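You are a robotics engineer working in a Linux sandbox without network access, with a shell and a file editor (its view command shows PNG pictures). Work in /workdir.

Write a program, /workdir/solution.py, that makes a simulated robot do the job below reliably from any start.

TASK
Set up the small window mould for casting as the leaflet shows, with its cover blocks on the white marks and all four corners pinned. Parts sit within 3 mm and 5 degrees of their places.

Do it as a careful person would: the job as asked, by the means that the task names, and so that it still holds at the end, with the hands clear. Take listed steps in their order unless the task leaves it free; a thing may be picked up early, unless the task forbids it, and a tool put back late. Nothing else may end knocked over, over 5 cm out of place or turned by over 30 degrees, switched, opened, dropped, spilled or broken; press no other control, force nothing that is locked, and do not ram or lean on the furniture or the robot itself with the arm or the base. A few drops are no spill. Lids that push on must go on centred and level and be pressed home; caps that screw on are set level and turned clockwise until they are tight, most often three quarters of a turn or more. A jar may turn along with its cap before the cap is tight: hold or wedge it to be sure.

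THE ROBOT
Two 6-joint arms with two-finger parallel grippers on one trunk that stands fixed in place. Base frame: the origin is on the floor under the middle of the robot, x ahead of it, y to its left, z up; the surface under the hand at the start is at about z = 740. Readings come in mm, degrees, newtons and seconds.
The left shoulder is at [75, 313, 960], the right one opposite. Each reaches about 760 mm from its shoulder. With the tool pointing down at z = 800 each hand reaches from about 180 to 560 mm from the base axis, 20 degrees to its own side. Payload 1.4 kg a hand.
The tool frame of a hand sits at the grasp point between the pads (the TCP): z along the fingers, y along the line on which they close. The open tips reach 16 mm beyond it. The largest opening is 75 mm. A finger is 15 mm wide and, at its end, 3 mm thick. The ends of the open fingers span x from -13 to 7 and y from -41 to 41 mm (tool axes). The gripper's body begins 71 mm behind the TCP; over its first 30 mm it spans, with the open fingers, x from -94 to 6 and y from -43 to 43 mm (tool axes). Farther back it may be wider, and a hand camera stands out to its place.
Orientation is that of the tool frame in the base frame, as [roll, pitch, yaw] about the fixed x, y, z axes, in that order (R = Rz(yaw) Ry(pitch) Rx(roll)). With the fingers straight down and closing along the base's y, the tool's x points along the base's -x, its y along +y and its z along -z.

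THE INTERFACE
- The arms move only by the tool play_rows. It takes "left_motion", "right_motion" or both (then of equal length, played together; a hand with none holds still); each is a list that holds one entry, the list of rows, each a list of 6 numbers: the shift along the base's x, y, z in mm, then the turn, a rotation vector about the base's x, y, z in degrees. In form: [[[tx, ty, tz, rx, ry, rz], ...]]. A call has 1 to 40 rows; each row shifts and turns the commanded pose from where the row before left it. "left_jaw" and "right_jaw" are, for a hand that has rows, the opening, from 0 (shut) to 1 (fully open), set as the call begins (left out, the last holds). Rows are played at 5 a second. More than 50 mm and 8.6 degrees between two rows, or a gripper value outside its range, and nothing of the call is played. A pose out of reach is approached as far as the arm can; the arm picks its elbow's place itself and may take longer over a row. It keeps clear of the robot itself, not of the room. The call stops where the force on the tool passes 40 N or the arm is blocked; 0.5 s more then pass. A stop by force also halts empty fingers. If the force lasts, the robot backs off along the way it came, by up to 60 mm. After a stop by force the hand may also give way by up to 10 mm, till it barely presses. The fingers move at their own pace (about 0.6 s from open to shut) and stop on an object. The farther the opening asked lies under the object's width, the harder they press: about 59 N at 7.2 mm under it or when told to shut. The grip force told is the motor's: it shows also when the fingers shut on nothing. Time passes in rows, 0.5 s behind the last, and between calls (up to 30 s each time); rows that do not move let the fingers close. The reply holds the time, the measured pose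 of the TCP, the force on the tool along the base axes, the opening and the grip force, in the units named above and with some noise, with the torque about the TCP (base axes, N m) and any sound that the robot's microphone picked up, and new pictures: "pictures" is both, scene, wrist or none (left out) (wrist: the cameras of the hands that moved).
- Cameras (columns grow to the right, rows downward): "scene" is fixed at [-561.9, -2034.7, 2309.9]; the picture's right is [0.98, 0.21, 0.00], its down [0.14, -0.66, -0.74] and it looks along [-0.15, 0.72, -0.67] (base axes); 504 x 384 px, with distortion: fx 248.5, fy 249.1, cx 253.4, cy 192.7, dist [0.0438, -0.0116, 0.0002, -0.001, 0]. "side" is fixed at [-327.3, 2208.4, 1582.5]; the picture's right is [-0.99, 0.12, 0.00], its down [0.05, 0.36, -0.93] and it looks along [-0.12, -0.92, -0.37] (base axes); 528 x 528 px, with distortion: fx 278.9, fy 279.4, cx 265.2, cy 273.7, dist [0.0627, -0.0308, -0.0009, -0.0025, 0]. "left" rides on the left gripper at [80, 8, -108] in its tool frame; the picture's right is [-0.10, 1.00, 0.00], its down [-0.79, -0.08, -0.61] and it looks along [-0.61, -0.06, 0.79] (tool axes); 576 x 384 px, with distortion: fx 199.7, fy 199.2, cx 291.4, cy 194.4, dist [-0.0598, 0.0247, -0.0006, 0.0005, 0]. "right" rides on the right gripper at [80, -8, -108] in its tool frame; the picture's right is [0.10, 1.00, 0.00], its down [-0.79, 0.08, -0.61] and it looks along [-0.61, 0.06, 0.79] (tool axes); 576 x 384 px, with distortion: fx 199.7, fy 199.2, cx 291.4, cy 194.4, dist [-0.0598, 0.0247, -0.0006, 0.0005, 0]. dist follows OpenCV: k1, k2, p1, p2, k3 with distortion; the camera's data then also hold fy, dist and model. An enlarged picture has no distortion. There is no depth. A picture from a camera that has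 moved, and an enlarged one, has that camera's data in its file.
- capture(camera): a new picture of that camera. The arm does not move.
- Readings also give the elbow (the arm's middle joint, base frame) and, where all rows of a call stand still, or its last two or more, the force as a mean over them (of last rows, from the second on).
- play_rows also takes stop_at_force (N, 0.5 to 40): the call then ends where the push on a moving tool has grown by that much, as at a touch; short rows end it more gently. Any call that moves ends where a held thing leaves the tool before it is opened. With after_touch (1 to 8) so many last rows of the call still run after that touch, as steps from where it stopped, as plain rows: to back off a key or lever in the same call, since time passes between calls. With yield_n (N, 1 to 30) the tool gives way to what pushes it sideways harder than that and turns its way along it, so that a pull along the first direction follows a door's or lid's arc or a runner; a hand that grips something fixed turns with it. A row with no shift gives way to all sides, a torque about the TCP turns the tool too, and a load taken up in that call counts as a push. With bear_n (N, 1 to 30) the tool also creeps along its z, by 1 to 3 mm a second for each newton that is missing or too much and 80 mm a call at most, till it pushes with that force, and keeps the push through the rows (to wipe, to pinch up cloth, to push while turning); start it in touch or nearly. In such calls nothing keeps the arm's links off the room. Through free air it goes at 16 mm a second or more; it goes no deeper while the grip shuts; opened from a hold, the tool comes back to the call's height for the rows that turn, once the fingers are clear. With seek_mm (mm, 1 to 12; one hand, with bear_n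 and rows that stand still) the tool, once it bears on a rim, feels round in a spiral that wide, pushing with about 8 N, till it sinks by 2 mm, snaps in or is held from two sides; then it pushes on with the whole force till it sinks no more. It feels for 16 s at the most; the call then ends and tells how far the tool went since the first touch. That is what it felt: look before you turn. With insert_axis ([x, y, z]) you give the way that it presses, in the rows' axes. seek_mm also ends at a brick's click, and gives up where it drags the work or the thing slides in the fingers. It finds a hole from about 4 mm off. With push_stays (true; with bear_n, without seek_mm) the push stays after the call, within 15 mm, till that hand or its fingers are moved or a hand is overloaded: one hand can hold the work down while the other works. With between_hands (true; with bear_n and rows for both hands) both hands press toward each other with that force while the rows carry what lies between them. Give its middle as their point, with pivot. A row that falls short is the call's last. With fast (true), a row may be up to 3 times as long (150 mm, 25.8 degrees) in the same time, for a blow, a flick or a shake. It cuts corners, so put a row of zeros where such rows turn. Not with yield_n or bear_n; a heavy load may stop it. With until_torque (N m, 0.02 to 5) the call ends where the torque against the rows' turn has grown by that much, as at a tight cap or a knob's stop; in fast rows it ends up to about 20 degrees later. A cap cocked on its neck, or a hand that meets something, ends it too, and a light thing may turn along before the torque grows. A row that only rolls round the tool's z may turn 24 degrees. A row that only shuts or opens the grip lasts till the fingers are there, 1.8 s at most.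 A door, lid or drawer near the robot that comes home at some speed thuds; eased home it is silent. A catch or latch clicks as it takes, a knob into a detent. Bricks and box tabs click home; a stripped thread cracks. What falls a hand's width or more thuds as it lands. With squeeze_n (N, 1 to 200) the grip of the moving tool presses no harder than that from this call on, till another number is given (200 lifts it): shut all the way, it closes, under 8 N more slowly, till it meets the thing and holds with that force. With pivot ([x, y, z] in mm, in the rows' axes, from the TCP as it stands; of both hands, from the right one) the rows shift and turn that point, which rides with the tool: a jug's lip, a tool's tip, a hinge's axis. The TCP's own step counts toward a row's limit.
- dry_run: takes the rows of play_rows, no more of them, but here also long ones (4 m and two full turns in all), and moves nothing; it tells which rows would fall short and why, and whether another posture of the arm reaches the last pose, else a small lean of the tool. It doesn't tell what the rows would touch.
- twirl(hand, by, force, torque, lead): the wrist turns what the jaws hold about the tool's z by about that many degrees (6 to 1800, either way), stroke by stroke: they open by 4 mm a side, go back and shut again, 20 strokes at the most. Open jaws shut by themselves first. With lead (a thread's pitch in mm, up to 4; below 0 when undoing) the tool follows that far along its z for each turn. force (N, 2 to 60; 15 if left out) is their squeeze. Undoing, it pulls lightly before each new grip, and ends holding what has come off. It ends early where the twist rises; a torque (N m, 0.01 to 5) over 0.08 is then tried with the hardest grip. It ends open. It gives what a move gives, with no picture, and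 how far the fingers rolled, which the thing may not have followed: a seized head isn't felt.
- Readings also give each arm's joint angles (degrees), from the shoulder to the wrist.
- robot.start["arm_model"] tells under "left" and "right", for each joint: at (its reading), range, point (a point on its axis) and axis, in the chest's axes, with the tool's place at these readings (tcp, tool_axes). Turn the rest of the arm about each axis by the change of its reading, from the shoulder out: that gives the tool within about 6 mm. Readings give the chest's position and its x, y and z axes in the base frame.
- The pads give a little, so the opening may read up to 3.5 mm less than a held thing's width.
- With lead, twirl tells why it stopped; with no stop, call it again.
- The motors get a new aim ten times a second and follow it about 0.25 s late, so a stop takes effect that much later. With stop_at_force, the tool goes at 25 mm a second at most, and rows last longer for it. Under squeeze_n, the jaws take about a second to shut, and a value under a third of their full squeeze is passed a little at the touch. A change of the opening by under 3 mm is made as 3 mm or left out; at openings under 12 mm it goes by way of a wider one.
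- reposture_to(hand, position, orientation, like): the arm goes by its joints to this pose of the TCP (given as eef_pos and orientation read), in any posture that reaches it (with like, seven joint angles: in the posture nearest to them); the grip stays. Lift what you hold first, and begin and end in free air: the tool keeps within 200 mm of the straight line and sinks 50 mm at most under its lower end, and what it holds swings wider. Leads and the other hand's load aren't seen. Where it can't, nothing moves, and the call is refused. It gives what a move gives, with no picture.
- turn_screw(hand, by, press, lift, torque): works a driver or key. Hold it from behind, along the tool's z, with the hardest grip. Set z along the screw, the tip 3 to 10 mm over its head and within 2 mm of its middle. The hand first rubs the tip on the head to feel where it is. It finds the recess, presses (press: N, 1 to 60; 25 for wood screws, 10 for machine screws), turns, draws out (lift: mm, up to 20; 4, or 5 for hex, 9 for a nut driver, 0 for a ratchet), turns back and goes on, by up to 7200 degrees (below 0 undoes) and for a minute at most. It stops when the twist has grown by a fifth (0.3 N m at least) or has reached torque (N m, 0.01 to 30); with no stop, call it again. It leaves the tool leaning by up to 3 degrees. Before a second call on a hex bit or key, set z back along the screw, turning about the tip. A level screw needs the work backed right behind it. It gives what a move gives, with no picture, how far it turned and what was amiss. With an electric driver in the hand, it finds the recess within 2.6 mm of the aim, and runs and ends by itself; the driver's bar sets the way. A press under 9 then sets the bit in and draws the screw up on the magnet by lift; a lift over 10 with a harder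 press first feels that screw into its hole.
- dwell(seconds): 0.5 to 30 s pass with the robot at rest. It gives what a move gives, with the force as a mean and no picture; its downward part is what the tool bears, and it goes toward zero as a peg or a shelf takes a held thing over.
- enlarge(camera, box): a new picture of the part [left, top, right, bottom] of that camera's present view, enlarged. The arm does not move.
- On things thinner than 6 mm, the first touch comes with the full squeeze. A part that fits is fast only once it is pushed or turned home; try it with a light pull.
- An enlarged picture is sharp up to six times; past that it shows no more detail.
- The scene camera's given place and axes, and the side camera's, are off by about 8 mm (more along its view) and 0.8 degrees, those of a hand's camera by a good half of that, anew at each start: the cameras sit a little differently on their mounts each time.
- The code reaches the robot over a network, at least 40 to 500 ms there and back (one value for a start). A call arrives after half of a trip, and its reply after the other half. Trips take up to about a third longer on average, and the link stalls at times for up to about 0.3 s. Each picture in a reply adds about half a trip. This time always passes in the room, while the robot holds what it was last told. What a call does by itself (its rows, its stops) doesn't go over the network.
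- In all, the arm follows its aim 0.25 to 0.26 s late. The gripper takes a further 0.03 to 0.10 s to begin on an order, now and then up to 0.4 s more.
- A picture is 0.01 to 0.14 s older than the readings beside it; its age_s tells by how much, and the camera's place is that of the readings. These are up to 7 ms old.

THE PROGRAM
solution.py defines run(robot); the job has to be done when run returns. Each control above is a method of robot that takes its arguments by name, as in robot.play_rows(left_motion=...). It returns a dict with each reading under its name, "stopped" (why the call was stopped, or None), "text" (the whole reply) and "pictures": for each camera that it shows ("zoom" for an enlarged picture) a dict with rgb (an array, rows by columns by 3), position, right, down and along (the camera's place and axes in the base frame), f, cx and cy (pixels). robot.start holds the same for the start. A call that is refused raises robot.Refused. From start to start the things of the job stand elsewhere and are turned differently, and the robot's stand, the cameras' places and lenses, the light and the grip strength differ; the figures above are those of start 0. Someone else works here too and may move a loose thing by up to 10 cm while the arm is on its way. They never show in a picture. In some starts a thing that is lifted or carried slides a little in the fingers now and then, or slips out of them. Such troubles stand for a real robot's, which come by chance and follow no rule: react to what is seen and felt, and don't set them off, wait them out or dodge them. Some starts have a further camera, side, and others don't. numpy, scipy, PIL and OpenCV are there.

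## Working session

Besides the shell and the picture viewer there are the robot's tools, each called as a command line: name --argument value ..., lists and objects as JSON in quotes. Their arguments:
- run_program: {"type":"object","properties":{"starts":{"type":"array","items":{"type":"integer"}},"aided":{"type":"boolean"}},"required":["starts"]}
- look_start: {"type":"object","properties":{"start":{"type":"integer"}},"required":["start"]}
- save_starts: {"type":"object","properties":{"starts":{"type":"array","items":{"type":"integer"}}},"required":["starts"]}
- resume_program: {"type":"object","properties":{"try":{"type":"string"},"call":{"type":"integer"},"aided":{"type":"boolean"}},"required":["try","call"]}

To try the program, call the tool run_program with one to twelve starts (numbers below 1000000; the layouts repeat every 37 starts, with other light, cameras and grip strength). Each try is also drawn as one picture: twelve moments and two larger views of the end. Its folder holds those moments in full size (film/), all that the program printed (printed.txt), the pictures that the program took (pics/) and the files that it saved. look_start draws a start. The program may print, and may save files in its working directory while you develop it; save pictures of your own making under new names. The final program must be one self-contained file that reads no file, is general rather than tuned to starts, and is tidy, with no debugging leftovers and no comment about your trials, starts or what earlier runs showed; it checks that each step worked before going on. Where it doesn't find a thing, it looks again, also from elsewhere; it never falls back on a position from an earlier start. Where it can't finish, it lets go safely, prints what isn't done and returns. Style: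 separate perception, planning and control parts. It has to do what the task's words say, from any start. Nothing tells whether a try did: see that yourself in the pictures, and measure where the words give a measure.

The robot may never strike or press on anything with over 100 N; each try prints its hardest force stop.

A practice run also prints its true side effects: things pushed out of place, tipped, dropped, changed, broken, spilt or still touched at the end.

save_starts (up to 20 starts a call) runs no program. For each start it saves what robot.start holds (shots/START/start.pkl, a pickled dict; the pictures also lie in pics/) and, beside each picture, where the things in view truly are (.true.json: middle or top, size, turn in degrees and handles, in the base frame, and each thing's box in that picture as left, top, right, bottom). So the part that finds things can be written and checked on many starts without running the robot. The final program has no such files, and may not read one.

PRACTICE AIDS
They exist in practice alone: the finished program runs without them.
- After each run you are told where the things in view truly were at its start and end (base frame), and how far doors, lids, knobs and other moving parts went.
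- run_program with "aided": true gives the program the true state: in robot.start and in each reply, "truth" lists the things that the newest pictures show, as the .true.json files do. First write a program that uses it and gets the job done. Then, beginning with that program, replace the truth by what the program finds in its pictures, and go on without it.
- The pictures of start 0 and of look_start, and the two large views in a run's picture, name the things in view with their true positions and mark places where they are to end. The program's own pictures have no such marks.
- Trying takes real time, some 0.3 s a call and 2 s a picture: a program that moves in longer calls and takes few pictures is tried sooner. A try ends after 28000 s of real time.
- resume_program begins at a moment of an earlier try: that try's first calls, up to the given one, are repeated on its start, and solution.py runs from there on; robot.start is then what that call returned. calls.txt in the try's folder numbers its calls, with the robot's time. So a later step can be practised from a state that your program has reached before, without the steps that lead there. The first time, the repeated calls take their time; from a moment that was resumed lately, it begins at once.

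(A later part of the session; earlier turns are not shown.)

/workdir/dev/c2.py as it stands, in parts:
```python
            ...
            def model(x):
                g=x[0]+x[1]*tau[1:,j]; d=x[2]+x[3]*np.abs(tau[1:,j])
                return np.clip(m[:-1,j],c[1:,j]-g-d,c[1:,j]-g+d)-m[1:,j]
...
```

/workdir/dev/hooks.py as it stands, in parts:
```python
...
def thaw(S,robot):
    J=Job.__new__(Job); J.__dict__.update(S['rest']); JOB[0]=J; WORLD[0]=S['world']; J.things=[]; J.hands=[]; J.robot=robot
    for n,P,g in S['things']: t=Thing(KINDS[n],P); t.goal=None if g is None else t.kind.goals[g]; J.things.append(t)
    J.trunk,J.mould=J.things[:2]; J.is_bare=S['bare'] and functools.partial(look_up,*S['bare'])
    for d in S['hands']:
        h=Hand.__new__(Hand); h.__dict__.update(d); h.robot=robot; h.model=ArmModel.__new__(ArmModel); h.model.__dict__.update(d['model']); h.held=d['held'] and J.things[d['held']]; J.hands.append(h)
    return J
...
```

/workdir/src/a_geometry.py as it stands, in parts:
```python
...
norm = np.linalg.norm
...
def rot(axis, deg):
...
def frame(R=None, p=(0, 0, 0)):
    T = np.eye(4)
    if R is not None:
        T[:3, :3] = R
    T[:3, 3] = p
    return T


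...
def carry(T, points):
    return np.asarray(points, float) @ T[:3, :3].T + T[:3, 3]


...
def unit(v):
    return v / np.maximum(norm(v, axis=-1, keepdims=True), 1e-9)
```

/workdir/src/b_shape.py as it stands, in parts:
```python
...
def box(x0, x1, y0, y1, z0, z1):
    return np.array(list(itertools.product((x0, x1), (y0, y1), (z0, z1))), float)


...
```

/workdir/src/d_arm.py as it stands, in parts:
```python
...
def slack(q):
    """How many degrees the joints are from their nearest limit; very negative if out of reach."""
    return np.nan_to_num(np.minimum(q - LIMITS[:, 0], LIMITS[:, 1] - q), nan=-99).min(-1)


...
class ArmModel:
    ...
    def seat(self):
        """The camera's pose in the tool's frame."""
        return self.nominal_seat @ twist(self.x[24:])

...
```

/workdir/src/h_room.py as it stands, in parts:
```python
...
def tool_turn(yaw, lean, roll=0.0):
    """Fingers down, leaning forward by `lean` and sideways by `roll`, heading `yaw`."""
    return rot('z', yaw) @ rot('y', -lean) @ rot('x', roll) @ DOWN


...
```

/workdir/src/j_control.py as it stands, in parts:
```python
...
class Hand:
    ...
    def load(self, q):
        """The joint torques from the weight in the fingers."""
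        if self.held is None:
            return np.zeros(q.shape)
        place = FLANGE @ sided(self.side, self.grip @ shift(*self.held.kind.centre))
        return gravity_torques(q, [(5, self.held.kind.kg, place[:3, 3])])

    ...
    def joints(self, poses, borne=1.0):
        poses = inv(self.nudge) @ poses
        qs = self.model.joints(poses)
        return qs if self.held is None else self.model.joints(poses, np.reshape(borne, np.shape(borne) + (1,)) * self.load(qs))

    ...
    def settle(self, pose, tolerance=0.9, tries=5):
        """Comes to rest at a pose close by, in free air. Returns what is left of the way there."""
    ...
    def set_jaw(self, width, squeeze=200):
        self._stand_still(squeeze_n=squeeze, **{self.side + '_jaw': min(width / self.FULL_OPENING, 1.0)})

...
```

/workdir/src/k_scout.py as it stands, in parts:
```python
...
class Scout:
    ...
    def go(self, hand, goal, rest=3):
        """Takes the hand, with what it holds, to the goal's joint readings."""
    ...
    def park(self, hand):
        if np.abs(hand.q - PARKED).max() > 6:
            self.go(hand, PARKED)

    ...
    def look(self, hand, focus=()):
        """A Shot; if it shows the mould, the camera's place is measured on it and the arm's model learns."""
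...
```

```bash
cd /workdir; cat dev/hooks.py dev/res.sh dev/mk.py dev/ed.py dev/v2.py dev/p1.py dev/p2.py dev/layouts.py; cat dev/lib.py
```

```text
import pickle,contextlib,time,traceback,sys
np.set_printoptions(precision=1,suppress=True,linewidth=200)
DATA=[]; JOB=[None]; SPY=[None]; WORLD=[None]
TN={'cover block':'cover block','ribbed rod':'ribbed rod','grille bar':'short grille bar','core frame':'core frame','long wall':'long mould wall','short wall':'short mould wall','corner pin':'corner pin','bar rest':'bar rest','pin block':'pin block'}
def pack(p): return {k:(cv2.imencode('.jpg',np.ascontiguousarray(v[:,:,::-1]),[1,97])[1] if k=='rgb' else v) for k,v in p.items()}
class Spy:
    def __init__(s,r): s.r=r; s.start=r.start; s.Refused=r.Refused; s.n=0; s.t=0; s.pics=[]; s.truth=r.start.get('truth'); s.world(s.truth)
    def world(s,truth):
        for t in truth or []:
            if t['name']=='mould pallet' and WORLD[0] is None: WORLD[0]=inv(flat(*t['centre'][:2],745,wrap(t['yaw']+90,180)))
    def __getattr__(s,name):
        def call(**k):
            out=getattr(s.r,name)(**k); s.n+=1; s.t=out.get('t',s.t)
            if out.get('stopped'): print('STOP',s.n,out['stopped'])
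            snd=[l for l in out['text'].split('\n') if 'sound' in l.lower() or 'heard' in l.lower()]
            if snd: print('SOUND',s.n,snd)
            if k.get('pictures'): s.pics=[]; s.truth=out.get('truth'); s.world(s.truth)
            s.pics+=list((out.get('pictures') or {}).values()); s.last=out
            return out
        return call
def terr(thing):
    T=[t for t in SPY[0].truth or [] if t['name']==TN.get(thing.kind.name)]
    if not T or WORLD[0] is None: return ''
    c=carry(thing.pose,(thing.kind.shape.corners.min(0)+thing.kind.shape.corners.max(0))/2)
    t=min(T,key=lambda t:norm(carry(WORLD[0],t['centre'])-c)); return f" err{c-carry(WORLD[0],t['centre'])} yaw{wrap(yaw_of(thing.pose)-t['yaw']-yaw_of(WORLD[0]),180):.0f} tilt{t['tilt']}"
def state(): return [(t.kind.name,t.pose,t.goal is not None) for t in JOB[0].things]
def hook(owner,name):
    def deco(f):
        old=getattr(owner,name) if owner else globals()[name]
        new=lambda *a,**k: f(old,*a,**k)
        setattr(owner,name,new) if owner else globals().__setitem__(name,new)
    return deco
@hook(Hand,'shoot')
def _(old,self,focus=()):
    shot=old(self,focus); shot.n=self.robot.n
    shot.rec=dict(n=self.robot.n,side=self.side,q=self.q,opening=self.opening,pics=[pack(p) for p in self.robot.pics],truth=self.robot.truth,camera0=shot.camera,cov0=shot.cov,seat=self.model.seat,
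                  held=self.held and (self.held.kind.name,self.grip),things=state(),measures=[])
    DATA.append(shot.rec); return shot
@hook(Scout,'__init__')
def _(old,self,robot): JOB[0]=self; old(self,robot)
@hook(Scout,'look')
def _(old,self,hand,focus=()):
    shot=old(self,hand,focus); shot.rec.update(camera=shot.camera,cov=shot.cov,fixed=shot.fixed,hands=[(p,m) for _,p,m in shot.hands],things=state())
    if self.is_bare: print(f'    look {shot.n} {hand.side[0]} '+(f"fix{untwist(inv(shot.rec['camera0'])@shot.camera)}" if shot.fixed else 'free'))
    return shot
@hook(None,'measure')
def _(old,shot,thing,things,cov,starts=None):
    before,c0=thing.pose,thing.centre; cam=shot.camera; scov=shot.cov; fit,cov2=old(shot,thing,things,cov,starts)
    shot.rec['measures'].append(dict(index=things.index(thing),before=before,after=thing.pose,cov=cov,starts=starts,camera=cam,camera2=shot.camera,scov=scov))
    print(f'      measure n{fit.count} sup{fit.support:.2f} sc{fit.score:.0f} d{np.r_[thing.centre-c0,step(before,thing.pose)[3:]]} sig{np.sqrt(np.diag(cov2))[:3]} cam{carry(shot.camera@inv(cam),c0)-c0}'+terr(thing)); return fit,cov2
@hook(Hand,'settle')
def _(old,self,*a,**k):
    n=self.robot.n; miss=old(self,*a,**k); print(f'    settle {self.robot.n} x{self.robot.n-n} {miss}'); return miss
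@hook(Scout,'take_stock')
def _(old,self,chart,kind,rests):
    n=len(self.things); ok=old(self,chart,kind,rests); print(f'  stock {kind.name}',[(*t.centre[:2].round(),*np.round(t.dev,2)) for t in self.things[n:]].__repr__().replace('np.float64','').replace('np.float32',''),'' if ok else 'SHORT'); return ok
@hook(Job,'pick')
def _(old,self,m):
    f=lambda P:f"{carry(P,m.thing.kind.centre)[:2].round()} lean{180-lean_of(P@m.grasp):.0f}"
    print(f'MOVE {SPY[0].n} {m.thing.kind.name} {m.hand.side} risk{m.risk:.1f} {f(m.start)} -> {f(m.end)} '+('goal' if m.goal is not None else 'stage')+f' grip{carry(inv(m.grasp),m.thing.kind.centre)}'); old(self,m); print(f'  picked {SPY[0].n} opening {m.hand.opening}')
@hook(Job,'lower')
def _(old,self,hand,tools,press):
    ok=old(self,hand,tools,press); print(f'  lower {SPY[0].n} {ok} {step(tools[-1],hand.tools(hand.q,0 if press else 1))}'); return ok
@hook(Job,'put')
def _(old,self,m): self.last_move=m; old(self,m)
@hook(Job,'check')
def _(old,self,hand,thing):
    old(self,hand,thing); print(f'  CHECK {SPY[0].n} off {thing.centre-carry(self.last_move.end,thing.kind.centre)}',np.array(thing.misfit(self.last_move.end)))
KINDS={k.name:k for k in STEPS+(RACK,PIN_BLOCK,MOULD,TRUNK,BENCH_BACK)}
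def freeze(J):
    gi=lambda t:None if t.goal is None else [g is t.goal for g in t.kind.goals].index(True)
    return dict(n=SPY[0].n,world=WORLD[0],things=[(t.kind.name,t.pose,gi(t)) for t in J.things],bare=J.is_bare and J.is_bare.args,
        hands=[{**{k:v for k,v in h.__dict__.items() if k not in('robot','model','held')},'model':dict(h.model.__dict__,sightings=list(h.model.sightings)),'held':h.held and J.things.index(h.held)} for h in J.hands],
        rest={k:v for k,v in J.__dict__.items() if k not in('hands','things','trunk','mould','is_bare','last_move','robot') and not isinstance(v,(dict,set))})
def thaw(S,robot):
    J=Job.__new__(Job); J.__dict__.update(S['rest']); JOB[0]=J; WORLD[0]=S['world']; J.things=[]; J.hands=[]; J.robot=robot
    for n,P,g in S['things']: t=Thing(KINDS[n],P); t.goal=None if g is None else t.kind.goals[g]; J.things.append(t)
    J.trunk,J.mould=J.things[:2]; J.is_bare=S['bare'] and functools.partial(look_up,*S['bare'])
    for d in S['hands']:
        h=Hand.__new__(Hand); h.__dict__.update(d); h.robot=robot; h.model=ArmModel.__new__(ArmModel); h.model.__dict__.update(d['model']); h.held=d['held'] and J.things[d['held']]; J.hands.append(h)
    return J
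@hook(Job,'make_move')
def _(old,self,*a):
    pickle.dump(freeze(self),open(f'state{SPY[0].n:04d}.pkl','wb')); print(f'STATE {SPY[0].n} cpu {time.process_time():.0f}'); return old(self,*a)
_run=run
def run(robot):
    t0=time.process_time(); spy=SPY[0]=Spy(robot)
    with open('log.txt','w',buffering=1) as f, contextlib.redirect_stdout(f):
        try: (globals().get('experiment') or _run)(spy)
        except Exception as e: print('EXC',repr(e),[f'{x.name}:{x.lineno}' for x in traceback.extract_tb(e.__traceback__) if x.name not in('_','<lambda>')])
        finally:
            J=JOB[0]; print('calls',spy.n,'t',spy.t,'cpu',round(time.process_time()-t0),'placed',sum(t.goal is not None for t in J.things))
            pickle.dump(freeze(J),open('last.pkl','wb'))
            pickle.dump(dict(shots=DATA,models={h.side:h.model.__dict__ for h in J.hands},things=state(),world=WORLD[0]),open('data.pkl','wb'))
    print(''.join(open('log.txt').readlines()[-2:]))
#!/bin/bash
# res.sh RUN CALL : builds a solution that goes on from the saved state
printf "def experiment(robot):\n    S=pickle.load(open('/workdir/runs/$1/state%04d.pkl','rb')); robot.n=S['n']; finish(thaw(S,robot))\n" $2 > dev/xres.py
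python dev/mk.py dev/hooks.py dev/xres.py
# builds solution.py = src (+ dev add-ons given as arguments)
import sys,glob
src=''.join(open(f).read() for f in sorted(glob.glob('src/*.py')))
for f in sys.argv[1:]: src+='\n'+open(f).read()
compile(src,'solution.py','exec'); open('solution.py','w').write(src); print('built',src.count('\n'),'lines')
def sub(f,a,b):
    f='src/'+f if not f.startswith('dev/') else f
    s=open(f).read(); assert s.count(a)==1,(f,a,s.count(a)); open(f,'w').write(s.replace(a,b))
def cut(f,a,b,new):
    f='src/'+f if not f.startswith('dev/') else f
    s=open(f).read(); i=s.index(a); j=s.index(b,i) if b else len(s); open(f,'w').write(s[:i]+new+s[j:])
import sys; sys.path.insert(0,'dev')
from lib import *
ims=[]
for a in sys.argv[1:]:
    if a.startswith('runs/'): S,D=load2(a)
    else: ims+=show_measure(S[int(a)])
grid(ims,min(len(ims),3 if len(ims)!=4 else 2))
import sys; sys.path.insert(0,'dev')
from lib import *
KINDS={k.name:k for k in STEPS+(RACK,PIN_BLOCK,MOULD,TRUNK,BENCH_BACK)}
class FakeHand:
    STIFFNESS=Hand.STIFFNESS
    def __init__(s,m): s.model=m; s.side=m.side
def simulate(things,hands,verbose=True):
    rng=np.random.default_rng(0); out=[]
    def rooms_for(thing):
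        return {h:Room([(t.pose,t.kind.boxes) for t in things if t is not thing]+arm_boxes(hands[h is hands[0]].model,PARKED)) for h in hands}
    for k in STEPS:
        line=k.name.split()[0][:5]+':'; t0=time.time()
        for _ in range(12):
            goals=[g for g in k.goals if not any(t.goal is g for t in things)]; loose=[t for t in things if t.kind is k and t.goal is None]
            if not goals or not loose: break
            m=plan_move(loose,goals,rooms_for,lambda f:np.ones(f.shape[:2]),rng)
            if m is None:
                R=rooms_for(loose[0]); 
                line+=' FAIL['+' '.join('%.0f,%.0f:%.1f'%(*t.centre[:2],Stand(rooms_for(t),k,t.pose,entry_of(t)).risks.min()) for t in loose)+' goals '+' '.join('%.1f'%Stand(R,k,g,k.entry).risks.min() for g in goals)+']'
                for t,g in zip(loose,goals): t.pose=g; t.goal=g
                break
            lean=lambda T:180-lean_of(T@m.grasp)
            line+=f' {m.hand.side[0]}{m.risk:.1f}({lean(m.start):.0f},{lean(m.end):.0f})'+('' if m.goal is not None else '>%.0f,%.0f'%tuple(m.end[:2,3]))
            m.thing.pose=m.end; m.thing.goal=m.goal
        out.append(line+(f' {time.time()-t0:.0f}s' if time.time()-t0>5 else ''))
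    return out
if __name__=='__main__':
  print({k.name:(len(usable_grasps(k)[0]),len(k.grasps)) for k in STEPS})
  for s in map(int,sys.argv[1:]):
    D=pickle.load(open(RUNS[s]+'/data.pkl','rb')); hands=[FakeHand(m) for m in models_of(D).values()]
    things=[Thing(KINDS[n],P) for n,P in pickle.load(open(f'dev/found{s}.pkl','rb'))]
    print(s,'base',inv(things[1].pose)[:2,3].round()); print('   '+'\n   '.join(simulate(things,hands)),flush=True)
from p1 import *
s=7; D=pickle.load(open(RUNS[s]+'/data.pkl','rb')); hands=[FakeHand(m) for m in models_of(D).values()]
things=[Thing(KINDS[n],P) for n,P in pickle.load(open(f'dev/found{s}.pkl','rb'))]
for k in STEPS[:-1]:
    for t,g in zip([t for t in things if t.kind is k],k.goals): t.pose=g
def rooms_for(thing): return {h:Room([(t.pose,t.kind.boxes) for t in things if t is not thing]+arm_boxes(hands[h is hands[0]].model,PARKED)) for h in hands}
leans=np.arange(-96,97,4)
def show(name,S):
    for h in (0,1):
        r=S.risks[h].reshape(-1,2).min(1)
        if np.isfinite(r).any(): print(name,'lr'[h],' '.join(f'{a}:{x:.1f}' for a,x in zip(leans,r) if np.isfinite(x) and abs(a)>=36))
pins=[t for t in things if t.kind is PIN]
for t in pins: t0=time.time(); show('pin %.0f,%.0f'%tuple(t.centre[:2]),Stand(rooms_for(t),PIN,t.pose,6))
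for g in PIN.goals: show('goal %.0f,%.0f'%tuple(g[:2,3]),Stand(rooms_for(t),PIN,g,PIN.entry))
print(time.time()-t0)
import pickle,json,glob,numpy as np,cv2
W=380;H=300
def px(x,y): return (int(W/2-y*0.25),int(H-20-x*0.25))
tiles=[]
for s in range(37):
    seen={}
    for f in glob.glob(f'shots/{s}/pics/*.true.json'):
        for t in json.load(open(f))['things']:
            seen[(t['name'],tuple(t['centre']))]=t
    im=np.full((H,W,3),255,np.uint8)
    for sy in (300,-300):
        for r in (490,620,720): cv2.circle(im,px(60,sy),int(r*.25),(210,210,210),1)
    out=[]
    for t in seen.values():
        c=t['centre'];a=np.radians(t['yaw']);sx,sy,sz=t['size']
        col={'long':(255,0,0),'short mould':(0,150,0),'core':(0,200,255),'corner':(0,0,255),'cover':(90,90,90),'ribbed':(0,60,140),'short grille':(150,150,150)}
        col=[v for k,v in col.items() if t['name'].startswith(k)][0]
        u=np.array([np.cos(a),np.sin(a)]);v=np.array([-u[1],u[0]])
        P=[px(*(np.array(c[:2])+i*u*sx/2+j*v*sy/2)) for i,j in((1,1),(1,-1),(-1,-1),(-1,1))]
        cv2.fillPoly(im,[np.array(P)],col)
        sh=np.array([60,-300 if c[1]<0 else 300]); r=np.hypot(*(np.array(c[:2])-sh))
        if t['name'] in('cover block','corner pin','core frame') : out.append(f"{t['name'][:6]} {r:.0f}"+(f" t{t['tilt']}" if t['name']=='corner pin' or t['tilt'] else ''))
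        if 'wall' in t['name']: out.append(f"{t['name'][:1]}{t['yaw']:.0f}"+(f" t{t['tilt']}" if t['tilt'] else ''))
    print(s,len(seen),sorted(out))
    cv2.putText(im,str(s),(5,20),0,.6,(0,0,0));cv2.rectangle(im,(0,0),(W-1,H-1),(0,0,0))
    tiles.append(im)
tiles+=[tiles[0]*0]*3
cv2.imwrite('pics/lay.png',np.vstack([np.hstack(tiles[k*5:k*5+5]) for k in range(8)]))
import glob,os,pickle,json,time,sys
_root=os.path.dirname(os.path.dirname(os.path.abspath(__file__)))
for _f in sorted(glob.glob(_root+'/src/*.py')): exec(compile(open(_f).read(),_f,'exec'))
np.set_printoptions(precision=2,suppress=True,linewidth=170)
def loadpic(f):
    d=json.load(open(f.replace('.png','.json')))
    for k in ('position','right','down','along'): d[k]=np.array(d[k])
    d['rgb']=cv2.imread(f)[:,:,::-1].copy()
    return d
def given(p):
    U,_,V=np.linalg.svd(np.c_[p['right'],p['down'],p['along']]); return frame(U@V,p['position'])
def save(f,rgb): cv2.imwrite(f,np.ascontiguousarray(rgb[:,:,::-1]))
def overlay(view,sights,x,k=1,w=None):
    im=cv2.resize(view.rgb,None,fx=k,fy=k,interpolation=cv2.INTER_CUBIC); n=0
    for s in sights:
        if s.view is not view: continue
        if not s.choose(x): continue
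        st,ex=s.scan(4); good=(st*np.exp(-.5*(ex/.7)**2)).max(1)>.3
        for u,g in zip(s.pixels,good):
            a,b=np.rint((u+.5)*k-.5).astype(int); im[b:b+(2 if k>1 else 1),a:a+(2 if k>1 else 1)]=(0,255,0) if g else (255,0,0)
    return im
def grid(ims,cols,f='pics/mont.png'):
    ims=list(ims)
    while len(ims)%cols: ims.append(ims[0]*0)
    save(f,np.vstack([np.hstack(ims[i:i+cols]) for i in range(0,len(ims),cols)]))
def fit_geometry(builder,P,fixed,obs,widths=(2.5,2,1.5,1,1,.8),prior=1.5,blockers=lambda o:[],verbose=True):
    """obs: list of dict(views=[View], rel=pose in camera)."""
    P=dict(P); names=[k for k in P if k not in fixed]
    for width in widths:
        B=Shape(*builder(P)); V0=B.corners; dV=[]
        for k in names:
            Q=dict(P);Q[k]+=.01; dV.append((corners_of(*builder(Q))-V0)/.01)
        dV=np.array(dV); dP=dV[:,B.ends[:,0]]*(1-B.fraction)[None,:,None]+dV[:,B.ends[:,1]]*B.fraction[None,:,None]
        H=np.eye(len(names))/prior**2; g=np.zeros(len(names)); keep=[]; sup=[]; rs=[]
        for o in obs:
            Js=[];Ks=[];ws=[];ms=[]
            for v in o['views']:
                s=Sight(v,B,lambda x:o['rel']@twist(x),blockers(o))
                if not s.choose(np.zeros(6)): continue
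                J=np.stack([s.offsets(.001*c)/.001 for c in np.eye(6)],1)
                K=np.stack([((v.project(carry(o['rel'],B.points[s.index]+.01*d[s.index]))-s.pixels)*s.normal).sum(1)/.01 for d in dP],1)
                st,ex=s.scan(int(3*width)+2); w=st*np.exp(-.5*(ex/width)**2); k=w.argmax(1); r=np.arange(len(k))
                Js.append(J);Ks.append(K);ws.append(w[r,k]);ms.append(np.clip(ex[r,k],-20,20))
            if not Js: continue
            J,K,w,m=np.vstack(Js),np.vstack(Ks),np.hstack(ws),np.hstack(ms)
            A=inv(J.T@(J*w[:,None])+np.eye(6)*.1); Bm=J.T@(K*w[:,None]); b=J.T@(w*m)
            H+=K.T@(K*w[:,None])-Bm.T@A@Bm; g+=K.T@(w*m)-Bm.T@A@b; keep.append((o,A,Bm,b)); sup.append(np.mean(w>.3)); rs.append(np.sqrt((w*m*m).sum()/w.sum()))
        d=np.linalg.solve(H,g)*1.3
        for k,x in zip(names,d): P[k]+=x
        for o,A,Bm,b in keep: o['rel']=o['rel']@twist(A@(b*1.3-Bm@d))
        if verbose: print('w',width,'sup',np.mean(sup).round(3),'rms',np.mean(rs).round(3),'maxstep',np.abs(d).max().round(2))
    sg=np.sqrt(np.diag(inv(H)))
    print(', '.join(f'{k}={P[k]:.2f}'+(f'(±{s:.2f})' if s>.1 else '') for k,s in zip(names,sg)))
    return P
def survey(s):
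    D=pickle.load(open(f'runs/010_start{s}/data.pkl','rb'))
    for d in D:
        for p in d['pics']: p['rgb']=cv2.imdecode(p['rgb'],1)
    return D
SURVEYED=[0,1,3,5,8,10,12,15,16,20,30,34]
def loadrun(f):
    D=pickle.load(open(f,'rb'))
    for d in D:
        for p in d['pics']: p['rgb']=cv2.imdecode(p['rgb'],1)
    return D

def corners_of(S,O=(),bores=()): return np.vstack(list(S)+list(O)+[ring(x,y,z,r) for _,x,y,*e,r in bores for z in e])
def loaddata(f):
    D=pickle.load(open(f+'/data.pkl','rb'))
    for d in D['shots']:
        for p in d['pics']: p['rgb']=cv2.imdecode(p['rgb'],1)
    return D
def reshot(d,camera=None):
    return Shot(d['pics'],d.get('camera',d['camera0']) if camera is None else camera,d.get('cov',d['cov0']),d['seat'],d['opening'])
def triangulate(rays):
    A=sum(np.eye(3)-np.outer(d,d) for o,d in rays); b=sum((np.eye(3)-np.outer(d,d))@o for o,d in rays); return np.linalg.solve(A,b)
def truth_of(D):
    out={}
    for d in D['shots']:
        for t in d['truth'] or []: out[t['name'],tuple(np.round(t['centre'][:2]))]=t
    return list(out.values())
NAMES={'cover block':BLOCK,'ribbed rod':ROD,'short grille bar':BAR,'core frame':FRAME,'long mould wall':LONG_WALL,'short mould wall':SHORT_WALL,'corner pin':PIN,'bar rest':RACK,'pin block':PIN_BLOCK}
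def models_of(D):
    out={}
    for h,m in D['models'].items(): out[h]=ArmModel(h,np.eye(4)); out[h].__dict__.update(m)
    return out
def true_things(D):
    T=truth_of(D); b=[t for t in T if t['name']=='mould pallet']; out=[]
    if b: W=inv(flat(*b[0]['centre'][:2],745,b[0]['yaw']+90))
    else:
        p=np.mean([inv(m.stand)[:2,3] for m in models_of(D).values()],0); W=inv(flat(*(np.round((p-(20,0))/50)*50+(30,0)),745))
    for t in T:
        k=NAMES.get(t['name'])
        if k is None: continue
        x,y,z=t['centre']; a=t['yaw']
        if k is PIN: P=flat(x,y,z,a+270)@frame(rot('y',90))@shift(0,0,-23) if t['tilt']>45 else flat(x,y,z-23,a)
        elif k in(ROD,BAR): P=flat(x,y,z,a)
        elif k is RACK: P=flat(x,y,740,a+90)
        else: P=flat(x,y,740,a)@shift(0,{LONG_WALL:-13.5,SHORT_WALL:-13}.get(k,0),0)
        out.append(Thing(k,W@P))
    return W,out
RUNS={0:'runs/022_start0',**{s:f'runs/023_start{s}' for s in range(2,13)}}
def shots_of(D):
    Ms=models_of(D); out=[]
    for d in D['shots']:
        sh=reshot(d,d['camera'] if d.get('fixed') else Ms[d['side']].camera(d['q'])); sh.n=d['n']; sh.side=d['side']
        if not d.get('fixed'): sh.cov=Ms[d['side']].camera_spread(d['q'])
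        out.append(sh)
    return out

KINDS={k.name:k for k in STEPS+(RACK,PIN_BLOCK,MOULD,TRUNK,BENCH_BACK)}
def load2(f):
    D=pickle.load(open(f+'/data.pkl','rb')); return {d['n']:d for d in D['shots']},D
def shot2(d):
    pics=[dict(p,rgb=cv2.imdecode(p['rgb'],1)[:,:,::-1]) for p in d['pics']]
    sh=Shot(pics,d.get('camera',d['camera0']),d.get('cov',d['cov0']),d['seat'],d['opening']); sh.n=d['n']
    if 'hands' in d: sh.hands=[(s,p,m) for s,(p,m) in zip([PALM,FINGERS[1],FINGERS[-1]]*2,d['hands'])]
    things=[Thing(KINDS[n],P) for n,P,g in d['things']]
    for t,(n,P,g) in zip(things,d['things']): t.goal=P if g else None
    return sh,things
def show_measure(d,k=-1,which='after'):
    sh,things=shot2(d); ims=[]
    if not d['measures']: return [v.rgb for v in sh.views]
    m=d['measures'][k]; t=things[m['index']]; t.pose=m[which]; sh.camera=m['camera2' if which=='after' else 'camera']
    S=sh.sights(t.kind.shape,lambda x:inv(sh.camera)@t.pose,sh.blockers(things,t),gap=3)
    for v in sh.views:
        im=overlay(v,S,None).copy(); im=cv2.resize(im,(576,384)); cv2.putText(im,str(d['n']),(5,20),0,.7,(255,255,0),2); ims.append(im)
    return ims
```

```bash
cd /workdir; ls runs | tail -20; ls runs/026_start12 runs/026_start12/film; tail -60 runs/026_start12/log.txt; ls pics | head -50
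```

```text
021_start0
021_start8
022_start0
023_start1
023_start10
023_start11
023_start12
023_start2
023_start3
023_start4
023_start5
023_start6
023_start7
023_start8
023_start9
024_start12
024_start6
025_start12
025_start6
026_start12
runs/026_start12:
calls.txt
data.pkl
film
film.png
last.pkl
log.txt
pics
printed.txt
solution.py
state0075.pkl
state0101.pkl
state0179.pkl

runs/026_start12/film:
00_0s.png
01_35s.png
02_63s.png
03_88s.png
04_114s.png
05_150s.png
06_200s.png
07_252s.png
08_320s.png
09_402s.png
10_498s.png
11_588s.png
    settle 88 x1 [ 1.1  0.8  0.7  0.1 -0.1  0.1]
    look 90 r fix[ 0.1 -0.4  0.5  0.1  0.1 -0.2]
    look 93 l fix[ 0.2  0.3 -0.3  0.1  0.   0.2]
      measure n82 sup0.77 sc24 d[ 2.2  0.3 -0.5  0.1 -0.2 -0.7] sig[0.1 1.  0.8] cam[ 0. -0. -0.] err[-0.4 -0.2 -0.5] yaw-1 tilt0
    settle 95 x1 [ 0.1 -0.1  0.  -0.1 -0.1  0.2]
    settle 97 x1 [-0.1 -0.2  0.2 -0.   0.  -0. ]
  lower 97 True [ 0.1  0.2  0.8  0.  -0.   0. ]
    look 101 r fix[-0.4  0.2  0.2 -0.  -0.1  0.1]
      measure n274 sup0.57 sc38 d[ 2.3 -0.   3.1  0.7  3.5  0.4] sig[0.4 0.1 0.5] cam[ 0. -0. -0.] err[ 1.8 -0.   3.6] yaw0 tilt0
  CHECK 101 off [ 2.3 -0.   3.1] [3.9 3.6]
STATE 101 cpu 4
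MOVE 101 cover block right risk6.4 [ 147. -409.] lean6 -> [ -92. -100.] lean6 goal grip[-8.1  0.  17.3]
    settle 104 x1 [-0.   0.6 -0.9 -0.   0.  -0. ]
    look 106 r free
      measure n342 sup0.97 sc144 d[ 1.  -0.8  0.  -0.   0.1  0.1] sig[1.  1.1 0.3] cam[-0.2  0.4 -0.6] err[0.6 0.9 0.5] yaw-0 tilt0
    settle 107 x1 [-0.1  0.1 -0.1  0.1 -0.1 -0.1]
  picked 110 opening 19.1
    settle 114 x2 [-2.  -2.4 -5.6 -0.6  0.2 -0. ]
    look 116 r fix[-0.4  0.4 -0.2  0.   0.2  0.1]
      measure n54 sup1.00 sc24 d[-0.2 -0.  -0.  -0.4 -0.4  0.3] sig[2.4 1.  2.2] cam[ 0. -0.  0.] err[-1.6 -0.3  1.5] yaw0 tilt1
    look 119 l fix[ 0.9  0.8 -1.3  0.1  0.1 -0. ]
      measure n62 sup0.94 sc24 d[ 1.8  0.4 -1.6 -0.2 -0.3 -0.3] sig[0.2 0.2 0.2] cam[-0. -0. -0.] err[ 0.2 -0.9 -0.1] yaw0 tilt1
    settle 123 x3 [-3.8 -3.9 -1.8 -1.   0.6  0.2]
    settle 128 x4 [-3.3 -4.7 -4.  -0.8  0.6 -0. ]
  lower 128 False [ 3.3  4.7  5.   0.8 -0.6  0. ]
    settle 131 x2 [0.3 1.2 6.3 0.2 0.1 0.2]
    look 133 r free
    look 136 l fix[ 0.6  1.5 -0.5  0.2  0.1  0. ]
    settle 140 x3 [ 7.5  7.9  3.8  1.8 -1.5 -0.1]
    settle 145 x4 [ 0.9  0.5 -4.2  0.1 -0.4 -0. ]
  lower 145 False [-0.9 -0.5  5.2 -0.1  0.4  0. ]
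    settle 148 x2 [-0.1 -0.3  6.   0.   0.3  0.1]
    look 150 r free
    look 153 l fix[ 0.7  0.7 -0.3  0.1  0.   0.1]
    settle 156 x2 [-0.4  0.4  0.6  0.1 -0.   0.1]
    settle 161 x4 [-2.6 -2.6 -4.1 -0.6  0.4  0. ]
  lower 161 False [ 2.6  2.6  5.1  0.6 -0.4 -0. ]
    settle 164 x2 [ 6.9  5.5  5.5  1.1 -1.4 -0. ]
    look 166 r free
    look 169 l fix[ 0.4  0.8 -0.2  0.2  0.   0.1]
      measure n18 sup0.72 sc5 d[ 4.4  0.6 -5.8  0.1 -0.2  0.5] sig[0.6 1.2 2.2] cam[ 0. -0.  0.] err[-2.6 -6.9  1. ] yaw2 tilt0
    settle 173 x3 [ 1.  -0.2  0.2 -0.  -0.1  0.1]
    settle 175 x1 [-0.3 -0.6 -0.3  0.   0.   0. ]
  lower 175 True [ 0.3  0.6  1.3 -0.  -0.  -0. ]
    look 179 r fix[-0.3 -0.4  0.4 -0.  -0.3  0. ]
      measure n315 sup0.70 sc74 d[ 3.9 -0.8  8.1  0.1 -5.3 -1. ] sig[0.5 0.  0.5] cam[ 0.1  0.  -0.1] err[ 4.3 -2.8  8.6] yaw-0 tilt0
  CHECK 179 off [ 3.9 -0.8  8.1] [9.  5.4]
STATE 179 cpu 10
MOVE 179 cover block right risk6.5 [ 212. -335.] lean6 -> [ -92. -100.] lean6 goal grip[-8.1  0.  17.3]
    settle 182 x1 [ 1.4 -2.6  3.5 -0.9 -0.7  0.1]
    look 184 r fix[ 0.4 -0.3  0.6  0.2 -0.1 -0. ]
      measure n343 sup0.96 sc141 d[ 0.6 -1.2  0.   0.   0.1 -0. ] sig[0.5 0.5 0.3] cam[ 0.   0.1 -0.1] err[0.6 0.9 0.5] yaw-0 tilt0
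    settle 185 x1 [-1.1  0.3  0.5 -0.2  0.2 -0.1]
  picked 188 opening 19.1
    settle 191 x2 [ -2.5  -3.8 -10.5  -0.8   0.5  -0.2]
    look 193 r fix[-0.3  1.2 -0.5 -0.1  0.2  0.3]
      measure n128 sup0.43 sc8 d[-4.  -0.2 -4.2 -0.1  6.   0.6] sig[2.1 0.7 2.1] cam[ 0.  0. -0.] err[-1.   2.5  3.2] yaw2 tilt1
a cover block is not where it was
EXC Missing('a cover block is not where it was') ['run:1919', 'experiment:1928', 'finish:1820', 'install:1808', 'make_move:1795', 'put:1738', 'size_up:1726', 'sight:1691']
calls 193 t 587.2 cpu 11 placed 0
fit_block.png
fit_frame.png
fit_long.png
fit_pin.png
fit_short.png
lay.png
leaf.png
m0.png
m12.png
m16.png
m20.png
m24.png
m28.png
m32.png
m4.png
m8.png
mont.png
mont0.png
mont5.png
s0.png
s1.png
s10.png
s11.png
s12.png
s13.png
s14.png
s15.png
s16.png
s17.png
s18.png
s19.png
s2.png
s20.png
s21.png
s22.png
s23.png
s24.png
s25.png
s26.png
s27.png
s28.png
s29.png
s3.png
s30.png
s31.png
s32.png
s33.png
s34.png
s35.png
s36.png
```

View /workdir/start0/pics/000_side.png

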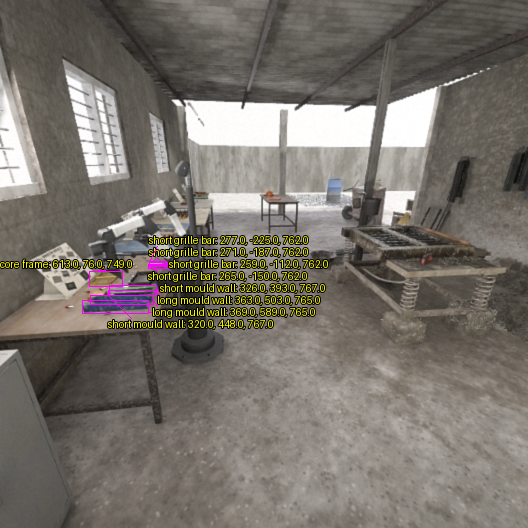

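View /workdir/pics/lay.png

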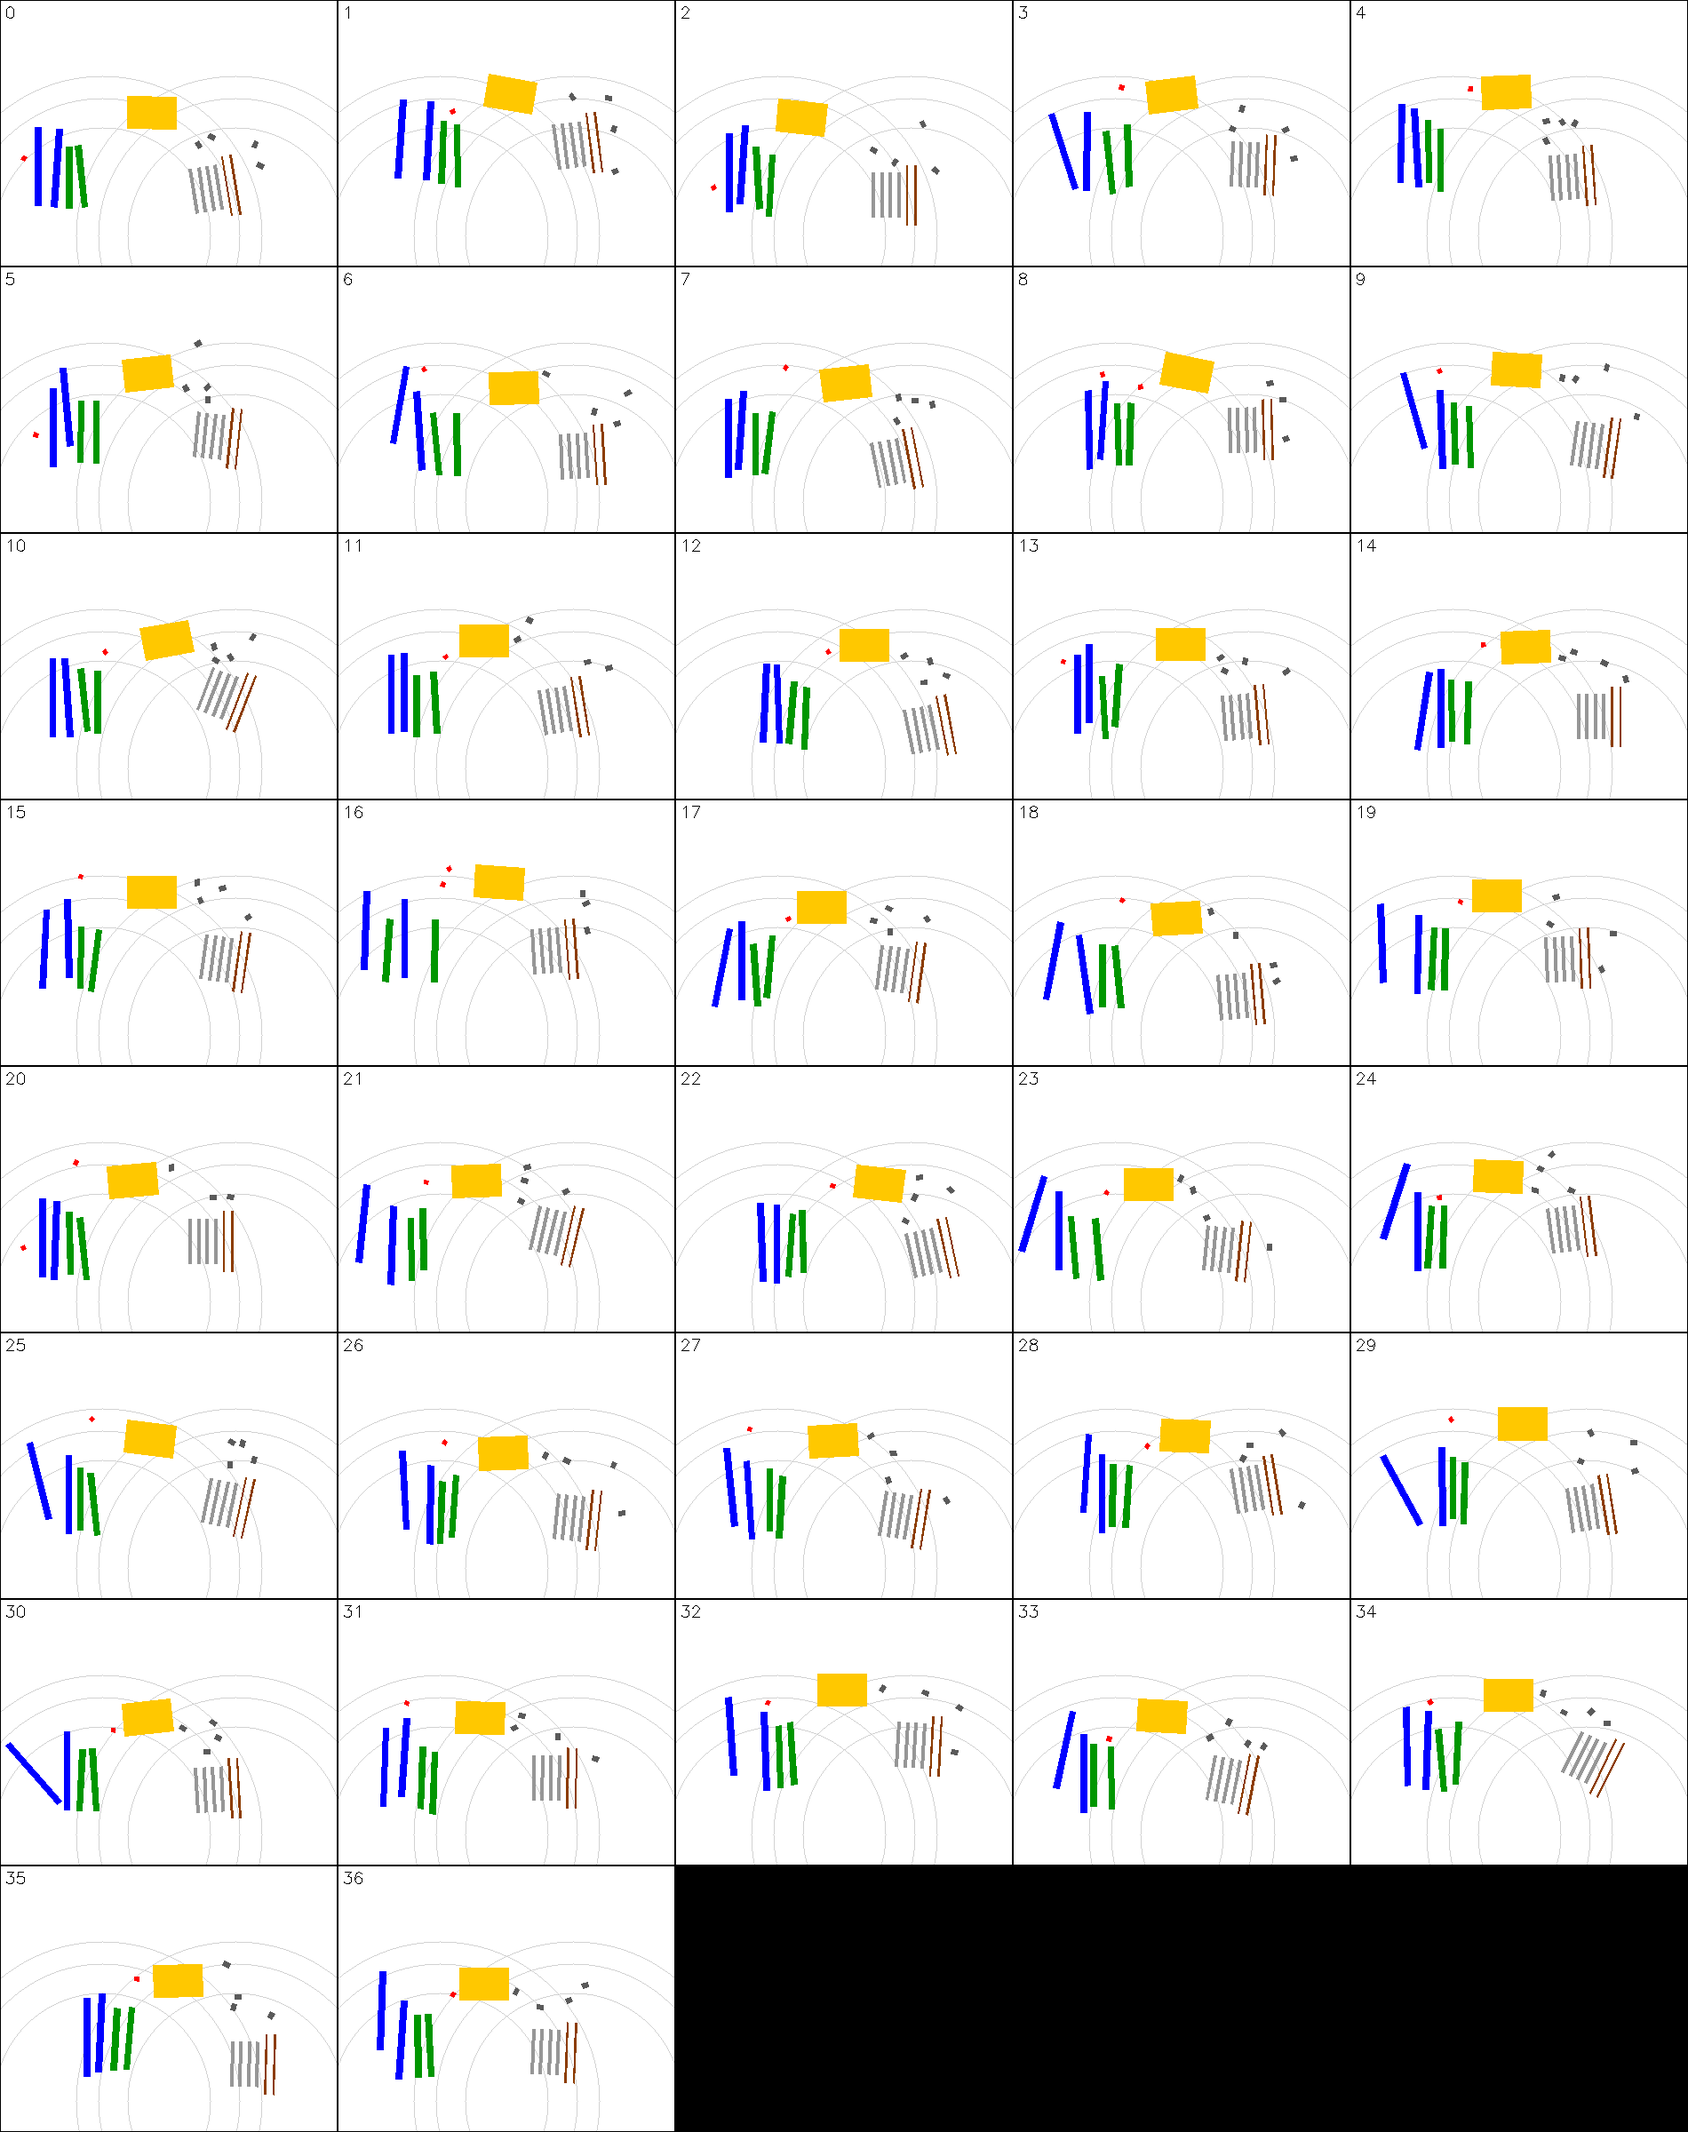

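View /workdir/runs/026_start12/film.png

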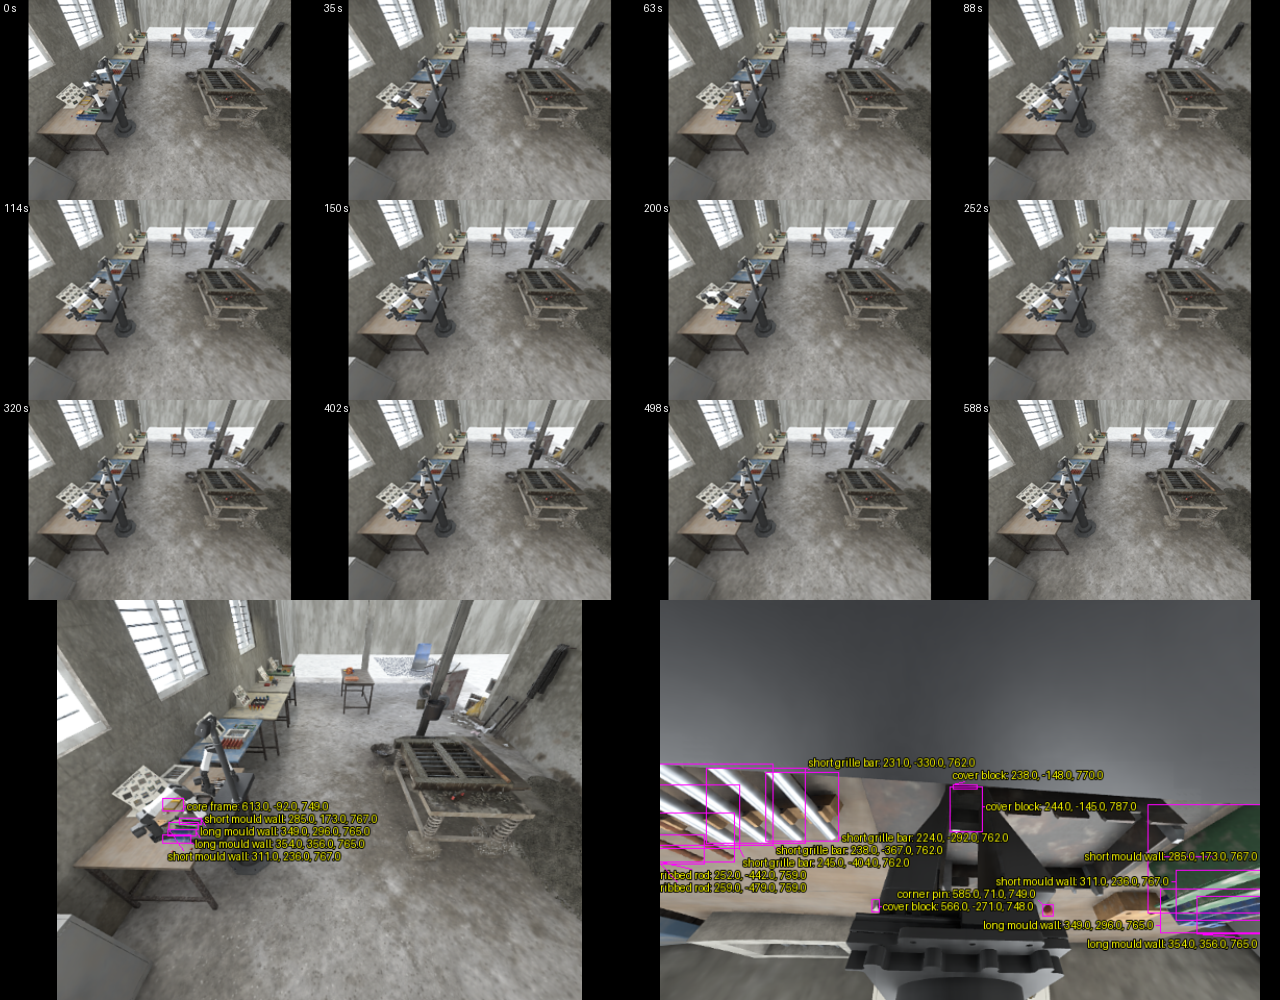

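```bash
cd /workdir; ls -ld --time-style=full-iso runs/02[2-6]*/film.png runs/02[2-6]*/solution.py | awk '{print $7, $9}' | cut -c1-8,19-; cat runs/026_start12/calls.txt | tail -5; ls runs/026_start12/pics | head -5; ls runs/026_start12/pics | wc -l; du -sh runs; df -h /workdir | tail -1
```

```text
00:00:00 runs/022_start0/film.png
01:58:01 runs/022_start0/solution.py
00:00:00 runs/023_start1/film.png
02:00:40 runs/023_start1/solution.py
00:00:00 runs/023_start10/film.png
02:01:02 runs/023_start10/solution.py
00:00:00 runs/023_start11/film.png
02:01:04 runs/023_start11/solution.py
00:00:00 runs/023_start12/film.png
02:00:53 runs/023_start12/solution.py
00:00:00 runs/023_start2/film.png
02:00:41 runs/023_start2/solution.py
00:00:00 runs/023_start3/film.png
02:00:51 runs/023_start3/solution.py
00:00:00 runs/023_start4/film.png
02:01:05 runs/023_start4/solution.py
00:00:00 runs/023_start5/film.png
02:00:52 runs/023_start5/solution.py
00:00:00 runs/023_start6/film.png
02:00:40 runs/023_start6/solution.py
00:00:00 runs/023_start7/film.png
02:00:50 runs/023_start7/solution.py
00:00:00 runs/023_start8/film.png
02:00:39 runs/023_start8/solution.py
00:00:00 runs/023_start9/film.png
02:01:05 runs/023_start9/solution.py
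00:00:00 runs/024_start12/film.png
03:13:31 runs/024_start12/solution.py
00:00:00 runs/024_start6/film.png
03:13:31 runs/024_start6/solution.py
00:00:00 runs/025_start12/film.png
03:17:56 runs/025_start12/solution.py
00:00:00 runs/025_start6/film.png
03:17:56 runs/025_start6/solution.py
00:00:00 runs/026_start12/film.png
03:25:32 runs/026_start12/solution.py
189 579.1 s play_rows
190 582.6 s play_rows
191 586.1 s play_rows
192 587.2 s play_rows
193 587.5 s enlarge
102_left.json
102_left.png
109_right.json
109_right.png
110_zoom.json
66
1.5G	runs
/dev/vda        252G  3.2G   78G   4% /
```

```bash
cd /workdir; cat > dev/x2.py <<'EOF'
def experiment(robot):
    S=pickle.load(open('/workdir/runs/025_start6/state0075.pkl','rb')); robot.n=S['n']; J=thaw(S,robot)
    L,R=J.hands
    print('trunk',J.trunk.pose[:3,3])
    J.park(L); R.set_jaw(29)
    def shoot_at(target,heading,pitch,dist,foci):
        best=None
        for roll in (0,):
            g=rot('z',heading)@rot('y',pitch)@X
            for lean in np.arange(10,70,2):
                Rm=tool_turn(heading,lean); gz=Rm@L.model.seat[:3,:3]@unit(np.array([0,-0.4,1]))
                T=frame(Rm,target-g*dist-Rm@L.model.seat[:3,3])
                e=norm(gz-g)
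                if slack(L.joints(T))>3 and (best is None or e<best[0]): best=(e,T)
        print(best[0]); J.go(L,L.joints(best[1])); L.settle(best[1],tries=1)
        shot=J.look(L,foci); shot.rec['other']=R.tool; shot.rec['other_opening']=R.opening
    T=frame(tool_turn(0,0),(20,-120,110)); J.go(R,R.joints(T)); R.settle(T,tries=2); J.look(R)
    tip=carry(R.tool,box(-30,10,-15,15,-20,16)); fing=carry(R.tool,box(-90,10,-15,15,-70,16)); cam=carry(R.tool,box(20,110,-15,15,-150,-90))
    shoot_at(carry(R.tool,(-10,0,-30)),-90,8,260,[tip,fing,cam])
    J.park(L)
    T=frame(tool_turn(80,0),(20,-120,110)); J.go(R,R.joints(T)); R.settle(T,tries=2); J.look(R)
    tip=carry(R.tool,box(-30,10,-15,15,-20,16)); fing=carry(R.tool,box(-90,10,-15,15,-70,16)); cam=carry(R.tool,box(20,110,-15,15,-150,-90))
    shoot_at(carry(R.tool,(-10,0,-30)),-100,8,330,[tip,fing])
    J.park(L); J.park(R)
    sh=carry(J.trunk.pose,box(0,120,-360,-240,858,1000))
    shoot_at(sh.mean(0),-105,10,420,[sh])
EOF
python dev/mk.py dev/hooks.py dev/x2.py
```

```text
built 1952 lines
```

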